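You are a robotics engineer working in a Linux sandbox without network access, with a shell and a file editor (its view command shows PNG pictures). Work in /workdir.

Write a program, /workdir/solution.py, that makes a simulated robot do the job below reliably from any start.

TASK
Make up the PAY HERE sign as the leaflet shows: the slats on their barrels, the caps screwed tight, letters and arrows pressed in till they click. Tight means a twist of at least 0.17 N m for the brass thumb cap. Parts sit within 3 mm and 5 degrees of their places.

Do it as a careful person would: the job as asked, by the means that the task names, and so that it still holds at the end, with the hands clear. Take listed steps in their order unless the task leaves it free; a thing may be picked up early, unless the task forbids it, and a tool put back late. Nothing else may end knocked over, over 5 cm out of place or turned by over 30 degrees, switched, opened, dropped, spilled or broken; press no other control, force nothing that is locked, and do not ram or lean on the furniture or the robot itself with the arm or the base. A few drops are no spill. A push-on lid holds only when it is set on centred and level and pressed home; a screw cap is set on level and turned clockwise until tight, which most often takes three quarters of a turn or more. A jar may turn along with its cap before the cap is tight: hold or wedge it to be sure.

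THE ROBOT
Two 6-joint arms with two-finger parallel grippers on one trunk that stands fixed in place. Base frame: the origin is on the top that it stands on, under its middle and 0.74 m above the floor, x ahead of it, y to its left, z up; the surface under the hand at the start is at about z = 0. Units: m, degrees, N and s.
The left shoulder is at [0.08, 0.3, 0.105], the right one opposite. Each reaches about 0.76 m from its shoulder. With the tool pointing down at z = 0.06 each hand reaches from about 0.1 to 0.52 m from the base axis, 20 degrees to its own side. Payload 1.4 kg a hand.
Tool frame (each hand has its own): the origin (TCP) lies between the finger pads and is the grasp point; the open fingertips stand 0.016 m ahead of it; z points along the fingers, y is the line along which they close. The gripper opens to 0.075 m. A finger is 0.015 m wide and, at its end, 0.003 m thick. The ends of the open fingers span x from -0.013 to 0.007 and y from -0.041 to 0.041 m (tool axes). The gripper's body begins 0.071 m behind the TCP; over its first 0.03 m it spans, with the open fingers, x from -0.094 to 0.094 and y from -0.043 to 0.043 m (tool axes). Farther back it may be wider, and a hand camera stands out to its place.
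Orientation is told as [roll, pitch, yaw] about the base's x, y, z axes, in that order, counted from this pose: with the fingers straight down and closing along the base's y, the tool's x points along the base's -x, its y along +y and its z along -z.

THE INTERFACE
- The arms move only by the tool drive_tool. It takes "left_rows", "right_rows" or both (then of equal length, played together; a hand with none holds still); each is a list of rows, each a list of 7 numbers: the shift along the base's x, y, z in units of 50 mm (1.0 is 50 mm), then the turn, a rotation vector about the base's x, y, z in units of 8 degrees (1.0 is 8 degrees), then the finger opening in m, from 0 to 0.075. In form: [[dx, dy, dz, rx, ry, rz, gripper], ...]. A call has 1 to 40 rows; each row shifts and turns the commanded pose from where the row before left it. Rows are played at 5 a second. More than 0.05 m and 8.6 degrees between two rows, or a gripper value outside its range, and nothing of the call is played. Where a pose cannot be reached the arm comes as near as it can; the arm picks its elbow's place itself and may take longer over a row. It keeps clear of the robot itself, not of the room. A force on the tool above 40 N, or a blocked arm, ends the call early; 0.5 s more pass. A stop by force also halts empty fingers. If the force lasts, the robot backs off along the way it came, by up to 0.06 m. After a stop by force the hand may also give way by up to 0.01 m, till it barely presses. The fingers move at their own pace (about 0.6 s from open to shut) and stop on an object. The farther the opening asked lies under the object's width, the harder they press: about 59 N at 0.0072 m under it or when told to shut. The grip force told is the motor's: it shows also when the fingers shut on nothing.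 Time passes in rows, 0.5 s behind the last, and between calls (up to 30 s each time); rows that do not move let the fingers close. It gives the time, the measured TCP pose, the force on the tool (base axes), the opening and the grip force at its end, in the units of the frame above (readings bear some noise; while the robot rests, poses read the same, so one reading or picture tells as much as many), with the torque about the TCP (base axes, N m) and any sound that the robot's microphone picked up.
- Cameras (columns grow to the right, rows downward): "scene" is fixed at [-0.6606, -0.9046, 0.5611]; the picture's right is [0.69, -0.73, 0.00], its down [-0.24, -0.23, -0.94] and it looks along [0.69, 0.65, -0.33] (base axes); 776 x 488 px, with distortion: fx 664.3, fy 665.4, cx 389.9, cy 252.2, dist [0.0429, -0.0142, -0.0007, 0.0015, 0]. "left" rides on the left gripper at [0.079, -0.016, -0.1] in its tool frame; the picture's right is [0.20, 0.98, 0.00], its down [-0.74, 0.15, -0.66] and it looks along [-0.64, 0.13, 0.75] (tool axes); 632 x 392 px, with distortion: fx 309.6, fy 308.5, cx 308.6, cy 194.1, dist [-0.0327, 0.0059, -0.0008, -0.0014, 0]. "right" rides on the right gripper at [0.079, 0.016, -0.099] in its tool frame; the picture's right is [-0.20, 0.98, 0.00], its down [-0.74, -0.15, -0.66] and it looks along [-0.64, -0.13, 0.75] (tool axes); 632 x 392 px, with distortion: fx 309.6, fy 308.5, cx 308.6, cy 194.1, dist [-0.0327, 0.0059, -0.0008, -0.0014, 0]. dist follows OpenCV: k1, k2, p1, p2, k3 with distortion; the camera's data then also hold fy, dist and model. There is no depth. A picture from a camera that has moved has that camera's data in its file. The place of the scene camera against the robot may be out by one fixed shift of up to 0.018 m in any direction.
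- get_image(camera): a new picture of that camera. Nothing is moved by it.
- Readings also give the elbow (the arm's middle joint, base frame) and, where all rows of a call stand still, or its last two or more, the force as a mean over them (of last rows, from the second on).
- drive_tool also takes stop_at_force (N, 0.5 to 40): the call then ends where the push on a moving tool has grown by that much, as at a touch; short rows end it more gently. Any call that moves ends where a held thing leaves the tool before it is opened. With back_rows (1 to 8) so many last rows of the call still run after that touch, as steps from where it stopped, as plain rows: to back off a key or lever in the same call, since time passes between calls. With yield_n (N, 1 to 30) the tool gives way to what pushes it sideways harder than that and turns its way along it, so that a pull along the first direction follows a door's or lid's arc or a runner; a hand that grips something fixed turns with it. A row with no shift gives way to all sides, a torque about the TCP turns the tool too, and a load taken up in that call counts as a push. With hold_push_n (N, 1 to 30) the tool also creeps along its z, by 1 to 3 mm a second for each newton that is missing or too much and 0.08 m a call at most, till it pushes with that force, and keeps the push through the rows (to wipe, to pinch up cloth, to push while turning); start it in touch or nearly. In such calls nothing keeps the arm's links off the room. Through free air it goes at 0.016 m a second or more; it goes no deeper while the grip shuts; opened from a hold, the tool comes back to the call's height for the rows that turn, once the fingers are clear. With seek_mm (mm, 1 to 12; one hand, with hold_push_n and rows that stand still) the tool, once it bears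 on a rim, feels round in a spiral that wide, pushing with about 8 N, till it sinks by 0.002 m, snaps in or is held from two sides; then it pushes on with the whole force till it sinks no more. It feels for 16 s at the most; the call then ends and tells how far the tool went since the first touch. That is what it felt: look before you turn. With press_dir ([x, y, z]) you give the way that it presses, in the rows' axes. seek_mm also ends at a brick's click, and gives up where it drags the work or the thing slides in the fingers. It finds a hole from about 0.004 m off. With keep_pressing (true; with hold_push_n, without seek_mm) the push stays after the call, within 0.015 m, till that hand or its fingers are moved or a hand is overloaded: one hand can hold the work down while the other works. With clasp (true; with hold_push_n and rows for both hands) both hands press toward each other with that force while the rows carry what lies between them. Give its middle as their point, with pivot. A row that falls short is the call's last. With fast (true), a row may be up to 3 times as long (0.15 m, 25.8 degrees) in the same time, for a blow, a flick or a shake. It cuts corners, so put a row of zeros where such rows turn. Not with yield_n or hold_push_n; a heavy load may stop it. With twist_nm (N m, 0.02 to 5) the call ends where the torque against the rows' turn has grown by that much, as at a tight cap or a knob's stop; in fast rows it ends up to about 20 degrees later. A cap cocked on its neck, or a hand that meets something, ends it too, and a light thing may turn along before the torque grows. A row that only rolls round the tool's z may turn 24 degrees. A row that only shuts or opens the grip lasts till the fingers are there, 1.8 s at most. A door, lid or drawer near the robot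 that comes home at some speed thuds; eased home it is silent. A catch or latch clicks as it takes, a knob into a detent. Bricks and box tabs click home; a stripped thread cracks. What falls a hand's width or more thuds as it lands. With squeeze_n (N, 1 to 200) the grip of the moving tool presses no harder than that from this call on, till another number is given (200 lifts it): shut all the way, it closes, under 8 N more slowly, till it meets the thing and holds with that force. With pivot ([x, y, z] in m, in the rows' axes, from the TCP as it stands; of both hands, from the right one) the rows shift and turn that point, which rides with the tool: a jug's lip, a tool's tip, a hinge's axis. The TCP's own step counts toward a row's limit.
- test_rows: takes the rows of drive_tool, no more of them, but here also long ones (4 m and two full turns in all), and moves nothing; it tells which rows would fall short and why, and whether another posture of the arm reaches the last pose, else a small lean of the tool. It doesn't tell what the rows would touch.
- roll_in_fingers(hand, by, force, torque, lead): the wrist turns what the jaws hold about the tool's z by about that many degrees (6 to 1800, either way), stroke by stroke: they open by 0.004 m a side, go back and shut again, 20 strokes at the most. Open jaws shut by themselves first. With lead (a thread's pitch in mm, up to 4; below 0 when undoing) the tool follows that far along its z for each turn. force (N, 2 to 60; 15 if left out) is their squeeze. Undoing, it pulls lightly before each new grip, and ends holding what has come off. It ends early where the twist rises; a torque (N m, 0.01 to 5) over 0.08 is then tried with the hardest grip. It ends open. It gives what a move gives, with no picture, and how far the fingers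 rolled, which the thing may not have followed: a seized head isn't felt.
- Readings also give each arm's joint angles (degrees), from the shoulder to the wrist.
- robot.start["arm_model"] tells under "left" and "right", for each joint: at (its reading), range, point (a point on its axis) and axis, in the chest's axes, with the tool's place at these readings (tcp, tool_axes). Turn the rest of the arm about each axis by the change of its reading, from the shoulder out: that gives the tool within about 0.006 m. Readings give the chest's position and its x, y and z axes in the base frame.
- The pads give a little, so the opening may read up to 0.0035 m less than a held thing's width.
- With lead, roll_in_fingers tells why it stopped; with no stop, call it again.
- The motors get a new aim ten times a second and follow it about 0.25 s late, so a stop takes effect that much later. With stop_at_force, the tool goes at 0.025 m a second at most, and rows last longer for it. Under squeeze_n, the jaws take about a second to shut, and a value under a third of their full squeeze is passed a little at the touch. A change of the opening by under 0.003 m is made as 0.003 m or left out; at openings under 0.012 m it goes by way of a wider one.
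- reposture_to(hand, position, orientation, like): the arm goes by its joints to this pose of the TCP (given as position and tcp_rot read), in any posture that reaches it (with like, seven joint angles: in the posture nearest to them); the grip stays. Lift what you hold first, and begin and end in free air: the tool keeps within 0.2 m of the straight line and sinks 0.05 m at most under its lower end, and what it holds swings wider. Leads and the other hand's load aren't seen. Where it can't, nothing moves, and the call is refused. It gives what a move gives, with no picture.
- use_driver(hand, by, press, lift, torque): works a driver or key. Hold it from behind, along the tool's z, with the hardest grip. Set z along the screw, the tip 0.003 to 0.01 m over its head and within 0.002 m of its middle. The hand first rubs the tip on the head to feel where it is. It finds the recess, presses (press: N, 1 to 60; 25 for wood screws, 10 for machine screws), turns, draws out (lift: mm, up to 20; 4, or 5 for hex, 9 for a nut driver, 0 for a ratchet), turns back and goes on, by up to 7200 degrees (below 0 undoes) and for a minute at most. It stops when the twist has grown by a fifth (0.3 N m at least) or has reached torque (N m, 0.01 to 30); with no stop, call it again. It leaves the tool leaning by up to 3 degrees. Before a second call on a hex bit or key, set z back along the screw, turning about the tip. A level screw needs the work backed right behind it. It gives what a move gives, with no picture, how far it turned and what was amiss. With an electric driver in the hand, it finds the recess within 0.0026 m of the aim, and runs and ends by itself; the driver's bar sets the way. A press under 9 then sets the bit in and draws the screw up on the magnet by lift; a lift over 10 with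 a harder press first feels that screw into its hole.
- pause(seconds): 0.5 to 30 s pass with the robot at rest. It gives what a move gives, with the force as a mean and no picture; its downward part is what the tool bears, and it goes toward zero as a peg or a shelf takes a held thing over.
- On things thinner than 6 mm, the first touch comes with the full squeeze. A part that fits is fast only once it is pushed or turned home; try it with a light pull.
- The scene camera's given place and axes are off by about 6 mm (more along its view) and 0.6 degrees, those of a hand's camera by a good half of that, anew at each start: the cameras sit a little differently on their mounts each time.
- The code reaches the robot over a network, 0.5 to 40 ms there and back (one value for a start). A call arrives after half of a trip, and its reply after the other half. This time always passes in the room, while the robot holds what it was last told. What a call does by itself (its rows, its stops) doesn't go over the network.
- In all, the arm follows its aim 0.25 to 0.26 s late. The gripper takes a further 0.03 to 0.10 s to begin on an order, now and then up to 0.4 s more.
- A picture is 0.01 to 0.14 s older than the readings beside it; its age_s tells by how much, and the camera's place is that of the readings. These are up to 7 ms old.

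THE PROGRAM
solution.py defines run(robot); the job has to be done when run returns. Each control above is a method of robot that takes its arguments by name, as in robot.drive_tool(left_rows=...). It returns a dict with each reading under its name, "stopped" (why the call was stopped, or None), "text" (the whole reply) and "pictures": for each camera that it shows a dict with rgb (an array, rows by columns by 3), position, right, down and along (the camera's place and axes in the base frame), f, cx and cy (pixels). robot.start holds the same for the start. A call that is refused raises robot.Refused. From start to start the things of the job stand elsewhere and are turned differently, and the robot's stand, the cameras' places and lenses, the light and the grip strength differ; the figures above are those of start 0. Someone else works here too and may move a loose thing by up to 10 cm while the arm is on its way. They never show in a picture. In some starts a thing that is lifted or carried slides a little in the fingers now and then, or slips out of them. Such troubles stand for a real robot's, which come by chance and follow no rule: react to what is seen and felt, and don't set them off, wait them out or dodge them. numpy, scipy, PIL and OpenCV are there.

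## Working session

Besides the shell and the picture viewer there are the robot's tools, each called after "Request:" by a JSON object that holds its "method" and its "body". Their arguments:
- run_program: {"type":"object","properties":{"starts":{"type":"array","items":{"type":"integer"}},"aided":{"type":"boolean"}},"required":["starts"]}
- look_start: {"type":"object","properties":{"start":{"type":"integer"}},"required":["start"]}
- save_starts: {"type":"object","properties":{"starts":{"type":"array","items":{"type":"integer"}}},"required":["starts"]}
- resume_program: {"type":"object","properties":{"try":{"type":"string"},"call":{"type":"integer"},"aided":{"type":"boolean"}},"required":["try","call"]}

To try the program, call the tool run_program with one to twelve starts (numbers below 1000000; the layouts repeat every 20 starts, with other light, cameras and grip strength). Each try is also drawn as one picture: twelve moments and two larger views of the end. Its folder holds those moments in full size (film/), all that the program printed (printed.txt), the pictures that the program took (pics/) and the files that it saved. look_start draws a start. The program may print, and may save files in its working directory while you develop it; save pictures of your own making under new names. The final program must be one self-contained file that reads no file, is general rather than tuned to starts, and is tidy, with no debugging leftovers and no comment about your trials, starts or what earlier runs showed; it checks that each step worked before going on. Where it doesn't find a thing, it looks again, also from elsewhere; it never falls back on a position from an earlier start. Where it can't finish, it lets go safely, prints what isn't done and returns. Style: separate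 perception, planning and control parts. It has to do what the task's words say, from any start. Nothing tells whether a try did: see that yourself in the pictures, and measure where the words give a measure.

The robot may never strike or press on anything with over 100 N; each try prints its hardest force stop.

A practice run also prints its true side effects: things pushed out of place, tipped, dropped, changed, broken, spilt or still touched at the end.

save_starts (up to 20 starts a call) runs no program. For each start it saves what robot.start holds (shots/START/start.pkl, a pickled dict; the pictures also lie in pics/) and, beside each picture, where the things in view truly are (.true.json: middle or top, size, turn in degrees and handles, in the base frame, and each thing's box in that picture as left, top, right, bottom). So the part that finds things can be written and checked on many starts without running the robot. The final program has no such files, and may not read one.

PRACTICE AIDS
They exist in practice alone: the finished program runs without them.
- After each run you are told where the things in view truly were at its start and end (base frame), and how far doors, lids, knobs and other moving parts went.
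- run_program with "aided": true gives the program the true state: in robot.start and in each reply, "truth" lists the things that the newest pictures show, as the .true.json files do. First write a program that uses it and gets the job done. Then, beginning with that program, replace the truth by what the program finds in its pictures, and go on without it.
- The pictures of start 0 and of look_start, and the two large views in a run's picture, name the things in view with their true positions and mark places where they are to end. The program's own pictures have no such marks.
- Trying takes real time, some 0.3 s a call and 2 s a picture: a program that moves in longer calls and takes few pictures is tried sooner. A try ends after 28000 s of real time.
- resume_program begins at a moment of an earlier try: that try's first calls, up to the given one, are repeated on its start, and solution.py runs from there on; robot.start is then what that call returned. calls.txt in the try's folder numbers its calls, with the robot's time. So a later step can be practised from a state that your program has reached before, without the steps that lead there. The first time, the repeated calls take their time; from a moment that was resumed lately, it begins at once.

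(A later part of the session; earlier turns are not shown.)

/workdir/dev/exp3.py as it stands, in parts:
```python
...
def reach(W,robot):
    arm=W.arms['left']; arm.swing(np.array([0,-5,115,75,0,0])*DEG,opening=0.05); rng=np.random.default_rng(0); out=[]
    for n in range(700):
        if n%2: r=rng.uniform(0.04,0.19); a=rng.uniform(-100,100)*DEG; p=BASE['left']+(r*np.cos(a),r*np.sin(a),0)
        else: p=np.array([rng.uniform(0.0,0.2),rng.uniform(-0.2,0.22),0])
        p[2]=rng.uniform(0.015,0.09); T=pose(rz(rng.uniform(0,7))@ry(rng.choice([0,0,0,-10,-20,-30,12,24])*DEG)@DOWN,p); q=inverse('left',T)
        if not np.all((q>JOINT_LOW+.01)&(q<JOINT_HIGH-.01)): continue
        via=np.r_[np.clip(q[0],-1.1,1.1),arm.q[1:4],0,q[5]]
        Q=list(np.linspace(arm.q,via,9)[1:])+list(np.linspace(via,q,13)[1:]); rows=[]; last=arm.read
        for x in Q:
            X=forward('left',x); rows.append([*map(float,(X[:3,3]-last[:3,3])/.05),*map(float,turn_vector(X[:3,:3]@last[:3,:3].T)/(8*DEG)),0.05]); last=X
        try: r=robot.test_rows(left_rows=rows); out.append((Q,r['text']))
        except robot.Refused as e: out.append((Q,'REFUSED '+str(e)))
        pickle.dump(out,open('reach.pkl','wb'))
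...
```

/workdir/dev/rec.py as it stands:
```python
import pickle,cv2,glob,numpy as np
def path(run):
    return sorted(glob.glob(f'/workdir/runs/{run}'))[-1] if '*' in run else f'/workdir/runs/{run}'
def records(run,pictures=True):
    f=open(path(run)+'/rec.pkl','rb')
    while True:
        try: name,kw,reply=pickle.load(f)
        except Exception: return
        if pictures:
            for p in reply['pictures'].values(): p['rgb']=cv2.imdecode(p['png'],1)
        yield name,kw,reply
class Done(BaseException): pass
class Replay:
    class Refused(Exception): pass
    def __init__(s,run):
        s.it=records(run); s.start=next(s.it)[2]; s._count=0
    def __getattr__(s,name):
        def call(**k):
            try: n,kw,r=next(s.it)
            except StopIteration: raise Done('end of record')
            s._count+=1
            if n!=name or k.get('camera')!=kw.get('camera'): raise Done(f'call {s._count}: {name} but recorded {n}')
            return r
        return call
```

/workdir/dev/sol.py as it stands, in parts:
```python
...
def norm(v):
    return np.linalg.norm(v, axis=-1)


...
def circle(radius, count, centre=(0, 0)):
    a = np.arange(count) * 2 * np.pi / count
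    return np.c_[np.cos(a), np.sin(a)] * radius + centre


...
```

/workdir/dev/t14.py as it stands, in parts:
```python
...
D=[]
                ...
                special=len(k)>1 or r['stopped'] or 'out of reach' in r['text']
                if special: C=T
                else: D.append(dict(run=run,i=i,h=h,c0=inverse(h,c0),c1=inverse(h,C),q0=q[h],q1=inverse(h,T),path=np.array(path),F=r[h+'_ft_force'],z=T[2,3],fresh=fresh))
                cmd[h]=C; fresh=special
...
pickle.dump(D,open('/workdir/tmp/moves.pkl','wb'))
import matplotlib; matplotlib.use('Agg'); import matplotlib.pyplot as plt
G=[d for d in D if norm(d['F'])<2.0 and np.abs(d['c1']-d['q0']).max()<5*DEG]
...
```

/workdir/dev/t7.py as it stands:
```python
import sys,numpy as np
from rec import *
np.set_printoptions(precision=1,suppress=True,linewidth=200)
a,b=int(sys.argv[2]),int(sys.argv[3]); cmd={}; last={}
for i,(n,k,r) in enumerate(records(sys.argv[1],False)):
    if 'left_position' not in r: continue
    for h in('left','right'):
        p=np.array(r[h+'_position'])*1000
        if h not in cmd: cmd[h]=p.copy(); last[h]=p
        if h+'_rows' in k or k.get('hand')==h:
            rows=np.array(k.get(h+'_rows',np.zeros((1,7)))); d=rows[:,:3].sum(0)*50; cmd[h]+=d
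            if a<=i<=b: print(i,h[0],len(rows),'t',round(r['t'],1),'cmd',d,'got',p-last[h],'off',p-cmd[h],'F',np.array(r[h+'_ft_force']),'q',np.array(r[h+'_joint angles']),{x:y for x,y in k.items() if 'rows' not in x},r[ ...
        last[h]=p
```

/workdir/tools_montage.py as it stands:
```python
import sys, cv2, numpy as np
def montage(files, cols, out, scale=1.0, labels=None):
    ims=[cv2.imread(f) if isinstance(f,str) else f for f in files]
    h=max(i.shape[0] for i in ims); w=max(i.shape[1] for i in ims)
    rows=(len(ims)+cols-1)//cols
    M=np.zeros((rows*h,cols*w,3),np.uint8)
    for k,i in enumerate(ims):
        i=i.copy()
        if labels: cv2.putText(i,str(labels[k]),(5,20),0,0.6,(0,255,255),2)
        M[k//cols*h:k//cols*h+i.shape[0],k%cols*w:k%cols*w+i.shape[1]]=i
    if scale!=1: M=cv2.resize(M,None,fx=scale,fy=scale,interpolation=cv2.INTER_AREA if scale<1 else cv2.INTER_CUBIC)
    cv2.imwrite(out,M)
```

View /workdir/tmp/a.png

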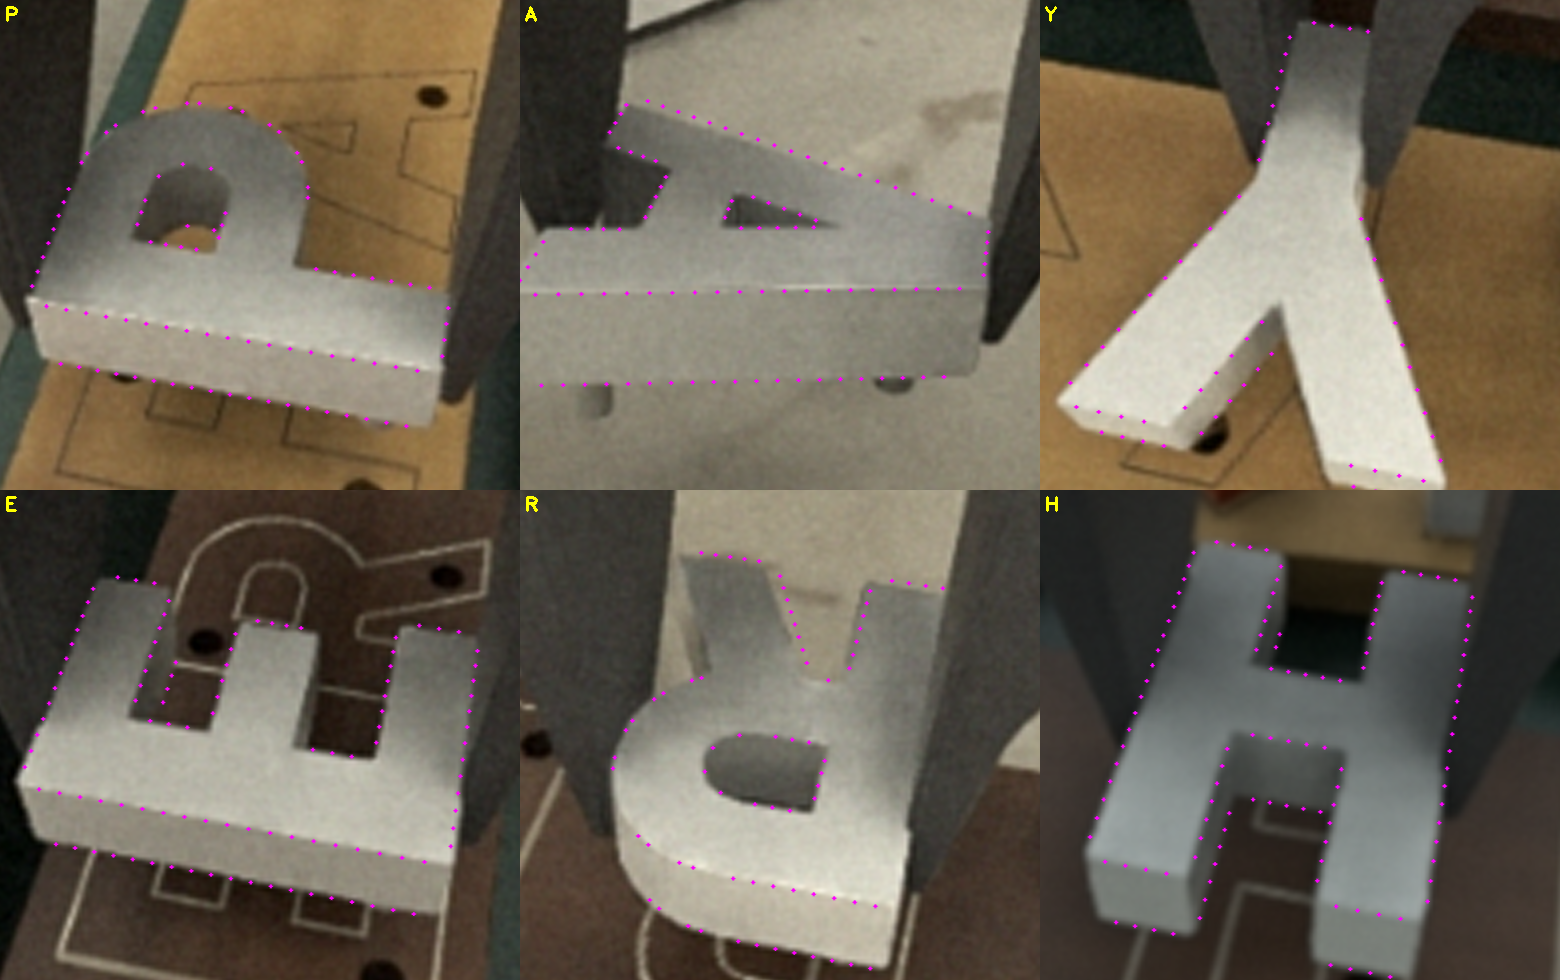

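```bash
cd /workdir/dev; python3 - <<'E'
s=open('t14.py').read()
s=s[:s.index('import matplotlib')]
s=s.replace("if special: C=T\n","if special: ok[h]=bool(r['stopped'] and 'measured one' in r['text']); C=T\n").replace("else: D.append","elif ok[h]: D.append")
s+='''
G=[d for d in D if norm(d['F'])<2.2 and np.abs(d['c1']-d['q0']).max()<8*DEG]; print(len(D),len(G))
ims=[]
for j in range(6):
    im=np.full((400,400,3),255,np.uint8)
    for k in range(-4,5): cv2.line(im,(200+50*k,0),(200+50*k,400),(220,220,220)); cv2.line(im,(0,200+50*k),(400,200+50*k),(220,220,220))
    cv2.line(im,(0,400),(400,0),(0,0,0))
    for d in G:
        x=(d['c1']-d['q0'])[j]/DEG; y=(d['q1']-d['q0'])[j]/DEG; c=hash(d['run']+d['h'])
        cv2.circle(im,(int(200+100*x),int(200-100*y)),2,(c%200,c//200%200,c//40000%200),-1)
    ims.append(im)
montage(ims,3,'/workdir/tmp/a.png',labels=[f'j{j} moved vs cmd-old, grid .5deg' for j in range(6)],scale=1)
'''
open('t14.py','w').write(s)
E
python3 t14.py
```

```text
910 470
```

View /workdir/tmp/a.png

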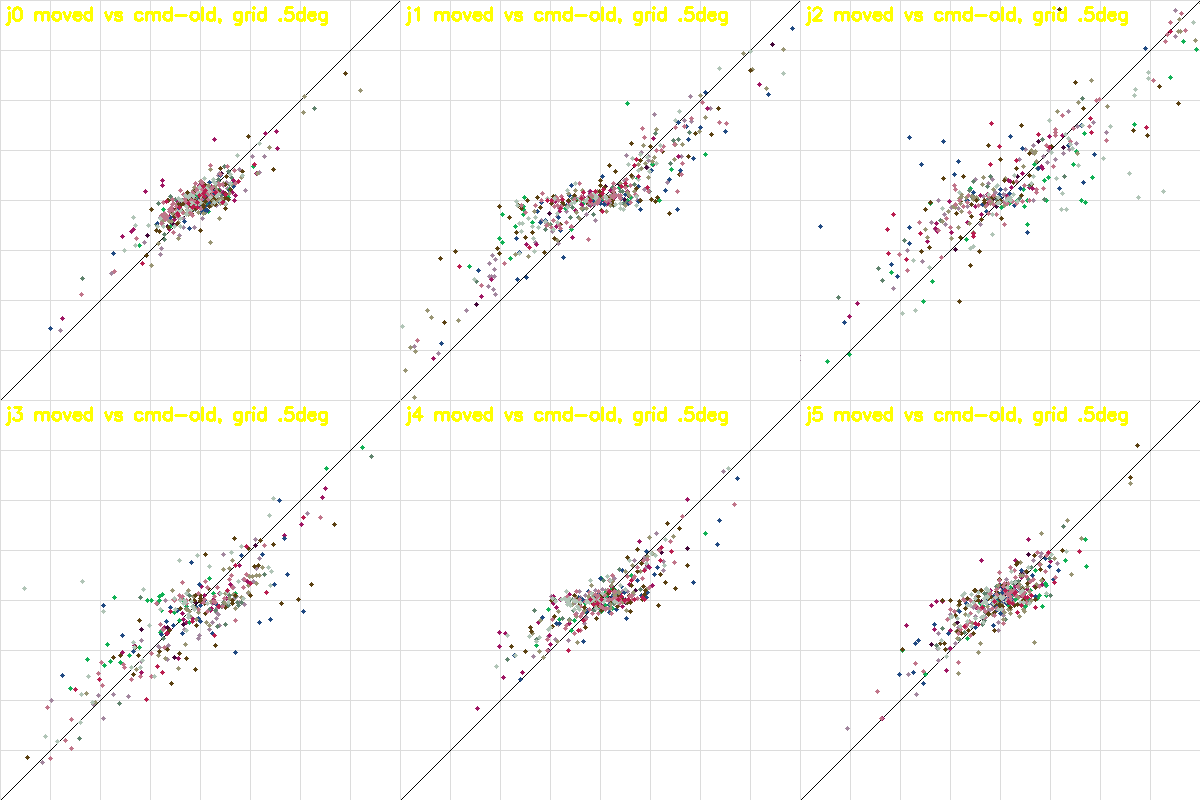

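```bash
cd /workdir/dev; python3 - <<'E'
from util import *
cmd=0
for i,(n,k,r) in enumerate(records('010_start9',False)):
    if 'left_rows' in k and i>=126:
        d=np.array(k['left_rows'])[:,5].sum()*8
        print(i,len(k['left_rows']),'dyaw',round(d,1),'yaw',r['left_tcp_rot'][2],'q6',r['left_joint angles'][6],'Mz',r['left_moment'][2],'w',r['left_width'],r['left_grasp_force'],'z',r['left_position'][2])
import pickle,re,collections
R=pickle.load(open('/workdir/runs/010_start8/reach.pkl','rb')); print(len(R))
c=collections.Counter(re.sub(r'[\d.]+','#',t)[:110] for q,t in R)
for k,v in c.most_common(8): print(v,k)
print([t for q,t in R if 'body' in t][:2])
E
grep -v track ../runs/010_start1/log.txt | head -8 | cut -c1-250; grep "feel\|reloc\|grip\|at gr\|track oak" ../runs/010_start6/log.txt | tail -6; python3 t7.py 010_start1 62 65;python3 showc.py 2 1.2 -2 010_start6:54,56,64 010_start1:56
```

```text
126 1 dyaw 0.0 yaw 126.1 q6 108.8 Mz -0.01 w 0.0236 49.5 z 0.0703
127 40 dyaw -223.8 yaw -97.1 q6 -94.4 Mz 0.09 w 0.0236 50.0 z 0.071
128 5 dyaw -16.4 yaw -112.8 q6 -110.6 Mz 0.24 w 0.0236 50.2 z 0.0711
129 1 dyaw 0.0 yaw -113.8 q6 -111.6 Mz 0.04 w 0.0397 0.1 z 0.071
130 40 dyaw 233.9 yaw 119.5 q6 102.1 Mz -0.04 w 0.0397 0.0 z 0.0681
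131 2 dyaw 6.0 yaw 125.6 q6 108.3 Mz 0.0 w 0.0397 0.0 z 0.0679
132 2 dyaw 0.3 yaw 126.1 q6 108.8 Mz 0.0 w 0.0397 0.0 z 0.0689
134 1 dyaw 0.0 yaw 126.1 q6 108.8 Mz 0.01 w 0.0236 50.1 z 0.0689
135 40 dyaw -223.8 yaw 120.4 q6 102.6 Mz -0.09 w 0.0236 49.7 z 0.069
136 4 dyaw -3.0 yaw 119.3 q6 101.4 Mz 0.17 w 0.0236 50.0 z 0.0689
137 4 dyaw -3.0 yaw 116.3 q6 98.4 Mz 0.21 w 0.0236 50.1 z 0.0689
138 4 dyaw -3.0 yaw 114.2 q6 96.3 Mz 0.33 w 0.0236 50.1 z 0.0689
139 4 dyaw -3.0 yaw 111.7 q6 93.8 Mz 0.54 w 0.0236 50.1 z 0.0689
140 4 dyaw -3.0 yaw 108.6 q6 90.7 Mz 0.41 w 0.0236 50.0 z 0.069
141 4 dyaw -3.0 yaw 105.2 q6 87.2 Mz 0.36 w 0.0236 49.9 z 0.0691
142 4 dyaw -3.0 yaw 102.5 q6 84.5 Mz 0.34 w 0.0236 49.7 z 0.069
143 4 dyaw -3.0 yaw 99.5 q6 81.6 Mz 0.38 w 0.0236 49.8 z 0.069
144 4 dyaw -3.0 yaw 96.9 q6 78.9 Mz 0.4 w 0.0236 49.6 z 0.0687
145 4 dyaw -3.0 yaw 94.2 q6 76.3 Mz 0.43 w 0.0238 50.0 z 0.0687
146 4 dyaw -3.0 yaw 91.4 q6 73.5 Mz 0.43 w 0.0239 50.0 z 0.0686
147 4 dyaw -3.0 yaw 87.7 q6 70.1 Mz 0.34 w 0.024 49.8 z 0.0686
148 4 dyaw -3.0 yaw 84.1 q6 66.8 Mz 0.29 w 0.0239 50.2 z 0.0686
149 4 dyaw -3.0 yaw 81.0 q6 63.9 Mz 0.2 w 0.0238 49.8 z 0.0689
150 1 dyaw 0.0 yaw 79.9 q6 62.8 Mz 0.02 w 0.0398 0.0 z 0.0689
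151 4 dyaw -0.0 yaw 79.1 q6 62.4 Mz 0.01 w 0.0398 0.0 z 0.0971
485
248 every row is in reach
45 left hand would fall short: row #, #, #, # (row #: the arm would meet the robot's body; short by # m and # deg
43 left hand would fall short: row #, # (row #: the arm would meet the robot's body; short by # m and # degrees; 
39 left hand would fall short: row #, #, # (row #: the arm would meet the robot's body; short by # m and # degree
37 left hand would fall short: row #, #, #, #, # (row #: the arm would meet the robot's body; short by # m and # 
30 left hand would fall short: row #, #, #, #, #, # (row #: the arm would meet the robot's body; short by # m and
30 left hand would fall short: row # (row #: the arm would meet the robot's body; short by # m and # degrees; no 
8 left hand would fall short: row #, #, #, #, #, #, # (row #: the arm would meet the robot's body; short by # m 
["left hand would fall short: row 18, 19, 20 (row 18: the arm would meet the robot's body; short by 0.007 m and 3.0 degrees; no clear posture reaches the last pose from here; it does with the tool turned by [0.0, 14.0, 5.0] degrees about the base axes)", "left hand would fall short: row 16, 17, 18, 19, 20 (row 16: the arm would meet the robot's body; short by 0.004 m and 0.0 degrees; no clear posture reaches the last pose from here)"]
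c52 PLAN barrel left 0.12 tilt 0.00 width 20.00
c54 relocate barrel q 0.81 (0.82, 1.0, 8) [-0.6 -1.1 -0.2 -0.5 -1.7 -0.5]
c56 relocate barrel q 0.81 (0.85, 1.0, 16) [  0.4  -1.1   0.4  -0.7   0.  -11.8]
c59 at grasp [-0.4 -0.4 -4.1  0.4 -0.2 -0. ] F [-0.1  0.2  0.1]
c62 gripped 17.70 of 20.00 52.60 [ 0.7  0.8  1.  -0.  -0.  -0. ] F [ 0.5 -0.1  0.3]
c64 feel barrel (0.96, 0.56, 2) [ 0.3  0.3  0.1  0.6  0.5 -0. ] w 17.70
c64 route left 1 1 spare -473.73
c65 travel stopped stopped in row 6 (left hand): the held thing left the tool; the commanded pose is now the measured one
c56   track oak (0.99, 0.69, 133) sur 7
c60 at grasp [-2.3 -0.2 -4.1 -0.1 -0.5  0.2] F [ 1.6 -1.4  0.6]
c62 gripped 55.50 of 56.00 56.80 [ 0.6 -0.7  0.6  0.2  0.2 -0.3] F [ 1.  -0.1  1.6]
c64 feel failed 0.34 0.00
    self.feel(hold, self.look(arm, hold), first=True)
  File "/workdir/dev/sol.py", line 1649, in feel
62 l 1 t 105.8 cmd [0. 0. 0.] got [-0.1 -0.3  0.1] off [-0.3  0.2  0.8] F [ 0.5 -0.1  0.3] q [76.1 23.4  0.  98.3 56.2 90.4 83.4] {} 
63 l 4 t 107.1 cmd [ 0.4  0.2 22. ] got [ 1.4  1.3 17.5] off [ 0.7  1.3 -3.7] F [-0.3  0.4 -1.8] q [75.9 22.7  0.  95.2 60.6 90.4 83.3] {} 
65 l 19 t 109.1 cmd [168.1  74.7  50.2] got [-29.  128.3  98.5] off [-196.5   54.9   44.7] F [-2.3  2.2 -1.1] q [ 75.2  -5.9   0.  105.5  80.   90.4  76.3] {} stopped in row 6 (left hand): the held thing left the tool; the commanded pose is now the measured one
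```

View /workdir/tmp/a.png

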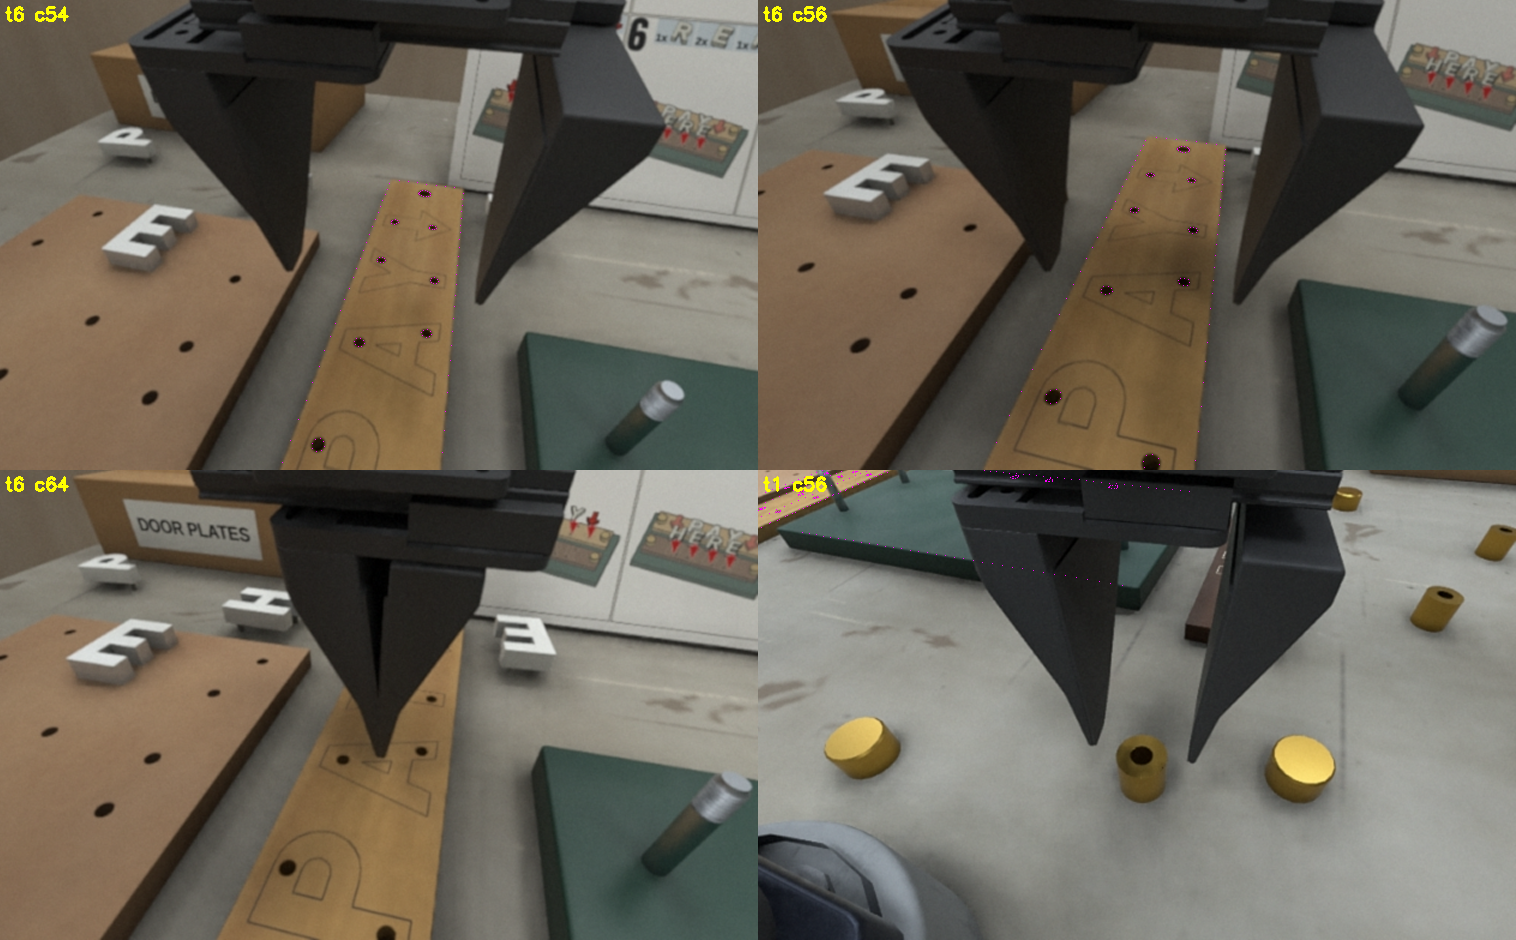

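```bash
cd /workdir; ls; wc -l src/*.py dev/*.py
```

```text
build.py
dev
mk.py
pics
runs
shots
solution.py
src
start0
tmp
tools_montage.py
   135 src/10_geometry.py
    88 src/20_parts.py
    60 src/30_arm.py
   344 src/40_tracking.py
   119 src/45_estimator.py
   268 src/50_finding.py
   199 src/55_world.py
   213 src/60_planning.py
   102 src/70_arms.py
   142 src/80_skills.py
     3 dev/b2.py
    13 dev/b3.py
    69 dev/ba.py
    42 dev/batch.py
    21 dev/exp1.py
    56 dev/exp2.py
    77 dev/exp3.py
    12 dev/exp_survey.py
    60 dev/fingerfit.py
    91 dev/kin.py
    34 dev/modelfit.py
    25 dev/ortho.py
    24 dev/rec.py
    58 dev/sfm.py
    13 dev/show.py
    36 dev/showc.py
  1713 dev/sol.py
    28 dev/t1.py
    22 dev/t10.py
    18 dev/t11.py
    30 dev/t12.py
     8 dev/t13.py
    35 dev/t14.py
    32 dev/t2.py
     8 dev/t3.py
    14 dev/t4.py
    12 dev/t5.py
    20 dev/t6.py
    13 dev/t7.py
    12 dev/t8.py
    18 dev/t9.py
    23 dev/tail_log.py
    20 dev/tail_rec.py
    40 dev/util.py
  4370 total
```

```bash
cd /workdir; cat src/10_geometry.py src/20_parts.py src/30_arm.py
```

```text
import functools
import itertools
from dataclasses import dataclass, replace

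import cv2
import numpy as np
from scipy.spatial import cKDTree
from scipy.spatial.transform import Rotation

# =====================================================================
# Geometry
# =====================================================================

MM = 0.001
DEG = np.pi / 180
DOWN = np.diag([-1.0, 1.0, -1.0])   # tool axes with the fingers straight down


def rx(a):
    c, s = np.cos(a), np.sin(a)
    return np.array([[1, 0, 0], [0, c, -s], [0, s, c]])


def ry(a):
    c, s = np.cos(a), np.sin(a)
    return np.array([[c, 0, s], [0, 1, 0], [-s, 0, c]])


def rz(a):
    c, s = np.cos(a), np.sin(a)
    return np.array([[c, -s, 0], [s, c, 0], [0, 0, 1]])


def pose(rotation=None, position=(0, 0, 0)):
    T = np.eye(4)
    if rotation is not None:
        T[:3, :3] = rotation
    T[:3, 3] = position
    return T


def flat(x, y, z, yaw=0.0):
    return pose(rz(yaw), (x, y, z))


def inv(T):
    return pose(T[:3, :3].T, -T[:3, :3].T @ T[:3, 3])


def apply(T, points):
    return np.asarray(points) @ T[:3, :3].T + T[:3, 3]


def moved(T, shift):
    return pose(T[:3, :3], T[:3, 3] + shift)


def raised(T, height):
    return moved(T, (0, 0, height))


def turn(vector):
    return cv2.Rodrigues(np.asarray(vector, float))[0]


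def turn_vector(rotation):
    return Rotation.from_matrix(rotation).as_rotvec()


def step(v):
    """The pose change for a 6-vector of shift and rotation."""
    return pose(turn(v[3:]), v[:3])


def difference(A, B):
    """The 6-vector that leads from pose A to pose B, in A's axes."""
    T = inv(A) @ B
    return np.r_[T[:3, 3], turn_vector(T[:3, :3])]


def blend(A, B, share):
    return A @ step(difference(A, B) * share)


def skew(v):
    return np.array([[0, -v[2], v[1]], [v[2], 0, -v[0]], [-v[1], v[0], 0]])


def adjoint(T):
    """Carries a small pose change from T's own axes to those T is given in."""
    A = np.zeros((6, 6))
    A[:3, :3] = A[3:, 3:] = T[:3, :3]
    A[:3, 3:] = skew(T[:3, 3]) @ T[:3, :3]
    return A


def norm(v):
    return np.linalg.norm(v, axis=-1)


def wrap(angle):
    return (angle + np.pi) % (2 * np.pi) - np.pi


def yaw_of(T):
    return np.arctan2(T[1, 0] - T[0, 1], T[0, 0] + T[1, 1])


def tilt_of(T):
    return np.arccos(np.clip(T[2, 2], -1, 1))


def gap(A, B):
    """The level distance between two poses."""
    return float(np.hypot(*(A[:2, 3] - B[:2, 3])))


def spread(shift, height, tilt, yaw):
    """Standard deviations of a pose, from millimetres and degrees."""
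    return np.array([shift * MM, shift * MM, height * MM, tilt * DEG, tilt * DEG, yaw * DEG])


def circle(radius, count, centre=(0, 0)):
    a = np.arange(count) * 2 * np.pi / count
    return np.c_[np.cos(a), np.sin(a)] * radius + centre


def rectangle(length, width):
    return np.array([(-1, -1), (1, -1), (1, 1), (-1, 1)]) * (length / 2, width / 2)


def at_height(points, z):
    return np.c_[points, np.full(len(points), z)]


# =====================================================================
# The parts and the plan of the sign (the leaflet)
#
# Every part has its origin in the middle of its top face, with x to the
# right and y to the top of the finished sign.
# =====================================================================

PLATE_SIZE = (0.330, 0.170, 0.018)
SLAT_SIZE = (0.300, 0.056, 0.012)
STUD_X, STUD_Y, STUD_LENGTH, STUD_RADIUS = 0.136, 0.038, 0.040, 0.0038
BARREL_RADIUS, BARREL_HEIGHT, BORE_RADIUS = 0.010, 0.020, 0.0044
CAP_RADIUS, CAP_HEIGHT = 0.0125, 0.0145
LETTER_BODY, PEG_LENGTH, PEG_HOLE_RADIUS, END_HOLE_RADIUS = 0.012, 0.008, 0.0023, 0.0043
PEGBOARD_HEIGHT, BOX_HEIGHT, LEAFLET_WIDTH, LEAFLET_LEAN = 0.012, 0.08, 0.42, 15 * DEG
LETTER_PITCH, LETTER_ROUNDING = 0.048, 0.0005
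SLAT_TOP = BARREL_HEIGHT + SLAT_SIZE[2]   # above the plate
ROWS = {"oak": ("arrow", "P", "A", "Y", "arrow"), "walnut": ("H", "E", "R", "E")}
ROW_Y = {"oak": STUD_Y, "walnut": -STUD_Y}
STUDS = [(x, y) for y in (STUD_Y, -STUD_Y) for x in (-STUD_X, STUD_X)]

# Outlines in mm, anticlockwise round the material; then the two pegs.
OUTLINES = {
    "arrow": [[(0, -22), (17.1, -1.4), (6.2, -1.4), (6.2, 22), (-6.2, 22), (-6.2, -1.4), (-17.1, -1.4)]],
    "P": [[(-16, -22), (-5.6, -22), (-5.6, -5.3), (2, -5.3), (7.3, -4.4), (11.9, -1.6), (15, 3), (16, 8.4),
           (15, 13.7), (11.9, 18.3), (7.3, 21.1), (2, 22), (-16, 22)],
          [(-5.6, 3.7), (-5.6, 13), (2, 13), (5.3, 11.7), (6.6, 8.4), (5.3, 5), (2, 3.7)]],
    "A": [[(-19.2, -22), (-8.4, -22), (-6, -13.3), (6, -13.3), (8.4, -22), (19.2, -22), (5.8, 22), (-5.8, 22)],
          [(-3.5, -5.3), (0, 6.1), (3.5, -5.3)]],
    "Y": [[(-5.15, -22), (5.15, -22), (5.15, -3.1), (18.55, 22), (7.4, 22), (0, 8.9), (-7.4, 22), (-18.55, 22),
           (-5.15, -3.1)]],
    "H": [[(-16.3, -22), (-5.9, -22), (-5.9, -4.5), (5.9, -4.5), (5.9, -22), (16.3, -22), (16.3, 22), (5.9, 22),
           (5.9, 4.5), (-5.9, 4.5), (-5.9, 22), (-16.3, 22)]],
    "E": [[(-14.4, -22), (14.4, -22), (14.4, -13), (-4, -13), (-4, -4.5), (11.4, -4.5), (11.4, 4.5), (-4, 4.5),
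           (-4, 13), (14.4, 13), (14.4, 22), (-14.4, 22)]],
    "R": [[(-16.8, -22), (-6.4, -22), (-6.4, -5), (-2.6, -5), (5.4, -22), (16.8, -22), (7.7, -3.3), (11.6, -0.8),
           (14.4, 3.3), (15.4, 8.5), (14.4, 13.7), (11.3, 18.3), (6.7, 21.1), (1.4, 22), (-16.8, 22)],
          [(-6.4, 4), (-6.4, 13), (1.4, 13), (4.7, 11.7), (6, 8.5), (4.7, 5.3), (1.4, 4)]],
}
PEGS = {
    "arrow": [(0, 15), (0, -10)], "P": [(1.1, 17.5), (-10.9, -16)], "A": [(0, 14), (12, -16)],
    "Y": [(9.6, 16), (0, -16)], "H": [(-11, 15), (11, -15)], "E": [(6.8, 17.5), (-9.2, -16)],
    "R": [(-11.5, 16), (8.7, -16.4)],
}
OUTLINES = {kind: [np.array(ring) * MM for ring in rings] for kind, rings in OUTLINES.items()}
PEGS = {kind: np.array(pegs) * MM for kind, pegs in PEGS.items()}
LETTERS = tuple(OUTLINES)
BRASS = ("barrel", "cap")
SLATS = tuple(ROWS)
LEAN = {"A": 15 * DEG, "Y": 16 * DEG}   # these two tip over their pegs on a bare top
HEIGHT = {"plate": PLATE_SIZE[2], "barrel": BARREL_HEIGHT, "cap": CAP_HEIGHT,
          **dict.fromkeys(SLATS, SLAT_SIZE[2]), **dict.fromkeys(LETTERS, LETTER_BODY + PEG_LENGTH)}
NEEDED = {"barrel": 4, "cap": 4, "oak": 1, "walnut": 1,
          **{kind: sum(row.count(kind) for row in ROWS.values()) for kind in LETTERS}}


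def letter_x(slat, index):
    return (index - (len(ROWS[slat]) - 1) / 2) * LETTER_PITCH


def peg_holes(slat):
    return np.vstack([PEGS[kind] + (letter_x(slat, i), 0) for i, kind in enumerate(ROWS[slat])])


def footprint(kind):
    if kind in LETTERS:
        return OUTLINES[kind][0]
    if kind in BRASS:
        return circle(BARREL_RADIUS if kind == "barrel" else CAP_RADIUS, 16)
    return rectangle(*(PLATE_SIZE if kind == "plate" else SLAT_SIZE)[:2])


def corners(kind):
    """Points whose hull holds the part's body."""
    depth = LETTER_BODY if kind in LETTERS else HEIGHT[kind]
    return np.vstack([at_height(footprint(kind), 0), at_height(footprint(kind), -depth)])


def resting(kind, x, y, yaw, floor=0.0):
    """The pose in which a part comes to rest on a level top."""
    T = flat(x, y, floor + HEIGHT[kind], yaw)
    if kind not in LEAN:
        return T
    high, low = at_height(PEGS[kind], -HEIGHT[kind])
    axis = (low - high) / norm(low - high)
    hinge = pose(None, high + np.cross(axis, (0, 0, 1)) * 0.002)
    return T @ hinge @ pose(turn(axis * LEAN[kind])) @ inv(hinge)


# =====================================================================
# The robot's model
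# =====================================================================

SIDE = {"left": 1, "right": -1}
HANDS = tuple(SIDE)
OTHER = {"left": "right", "right": "left"}
BASE = {hand: np.array([0.06, 0.3 * side, 0.105]) for hand, side in SIDE.items()}
SHOULDER_OUT, UPPER_ARM, FOREARM, WRIST_LINK, ELBOW_BEND = 0.02, 0.26403, 0.25225, 0.074, 13.76 * DEG
TOOL = pose(np.array([[0, 0, 1], [0, 1, 0], [-1, 0, 0]]), (0.1663, 0, -0.044))
JOINT_AXIS = (2, 1, 1, 1, 2, 0)
JOINT_LOW = np.array([-145, -88, 12, -88, -88, -118]) * DEG
JOINT_HIGH = np.array([145, 118, 175, 88, 88, 118]) * DEG
MAX_OPENING = 0.075
FINGERTIP = 0.016
CAMERA_MOUNT = {
    hand: pose(Rotation.from_matrix(np.array([[0.2030 * s, 0.9792, 0], [-0.7387, 0.1531 * s, -0.6564],
                                              [-0.6427, 0.1333 * s, 0.7544]]).T).as_matrix(),
               (0.079, -0.0164 * s, -0.099))
    for hand, s in SIDE.items()}

# The edges of the finger on the +y side, from its tip up, with y counted from its pad.
FINGER_OUTER = np.array([(6.5, 2.0, 15.8), (7.4, 6.45, -13.0), (7.9, 22.4, -52.6), (7.9, 23.5, -66)]) * MM
FINGER_FRONT = np.array([(5.2, -0.3, 15.1), (4.4, 0.1, -5.6), (5.1, 3.3, -62.1)]) * MM
FINGER_BACK = np.array([(-5.6, 0, 15.7), (-16.5, -0.2, 3.0), (-63.5, 2.7, -50.6)]) * MM


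def joint_frames(hand, q):
    """The frames of the six joints and, last, the tool's."""
    links = (pose(rz(q[0]), BASE[hand]), pose(ry(q[1] - np.pi / 2), (SHOULDER_OUT, 0, 0)),
             pose(ry(q[2] - ELBOW_BEND), (UPPER_ARM, 0, 0)), pose(ry(q[3] + ELBOW_BEND), (FOREARM, 0, 0)),
             pose(rz(q[4]), (WRIST_LINK, 0, 0)), pose(rx(q[5])), TOOL)
    return list(itertools.accumulate(links, np.matmul))


def forward(hand, q):
    return joint_frames(hand, q)[-1]


def inverse(hand, T):
    """The joint angles for a tool pose or an array of them; NaN beyond the arm's length."""
    flange = T @ inv(TOOL)
    x, y, z = np.moveaxis(flange[..., :3, 3] - BASE[hand], -1, 0)
    swing = np.arctan2(y, x)
    c, s = np.cos(swing)[..., None], np.sin(swing)[..., None]
    out, across = c * flange[..., 0, :3] + s * flange[..., 1, :3], c * flange[..., 1, :3] - s * flange[..., 0, :3]
    sway = np.arcsin(np.clip(across[..., 0], -1, 1))
    pitch = np.arctan2(-flange[..., 2, 0], out[..., 0])
    roll = np.arctan2(-across[..., 2], across[..., 1])
    r, z = np.hypot(x, y) - SHOULDER_OUT - WRIST_LINK * np.cos(pitch), z + WRIST_LINK * np.sin(pitch)
    cosine = (r * r + z * z - UPPER_ARM ** 2 - FOREARM ** 2) / (2 * UPPER_ARM * FOREARM)
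    elbow = np.arccos(np.where(np.abs(cosine) <= 1, cosine, np.nan))
    rise = np.arctan2(z, r) + np.arctan2(FOREARM * np.sin(elbow), UPPER_ARM + FOREARM * cosine)
    return np.stack([swing, np.pi / 2 - rise, elbow + ELBOW_BEND, pitch + rise - elbow - ELBOW_BEND, sway, roll], -1)


def finger_points(points, side, opening):
    return (np.asarray(points) + (0, opening / 2, 0)) * (1, side, 1)
```

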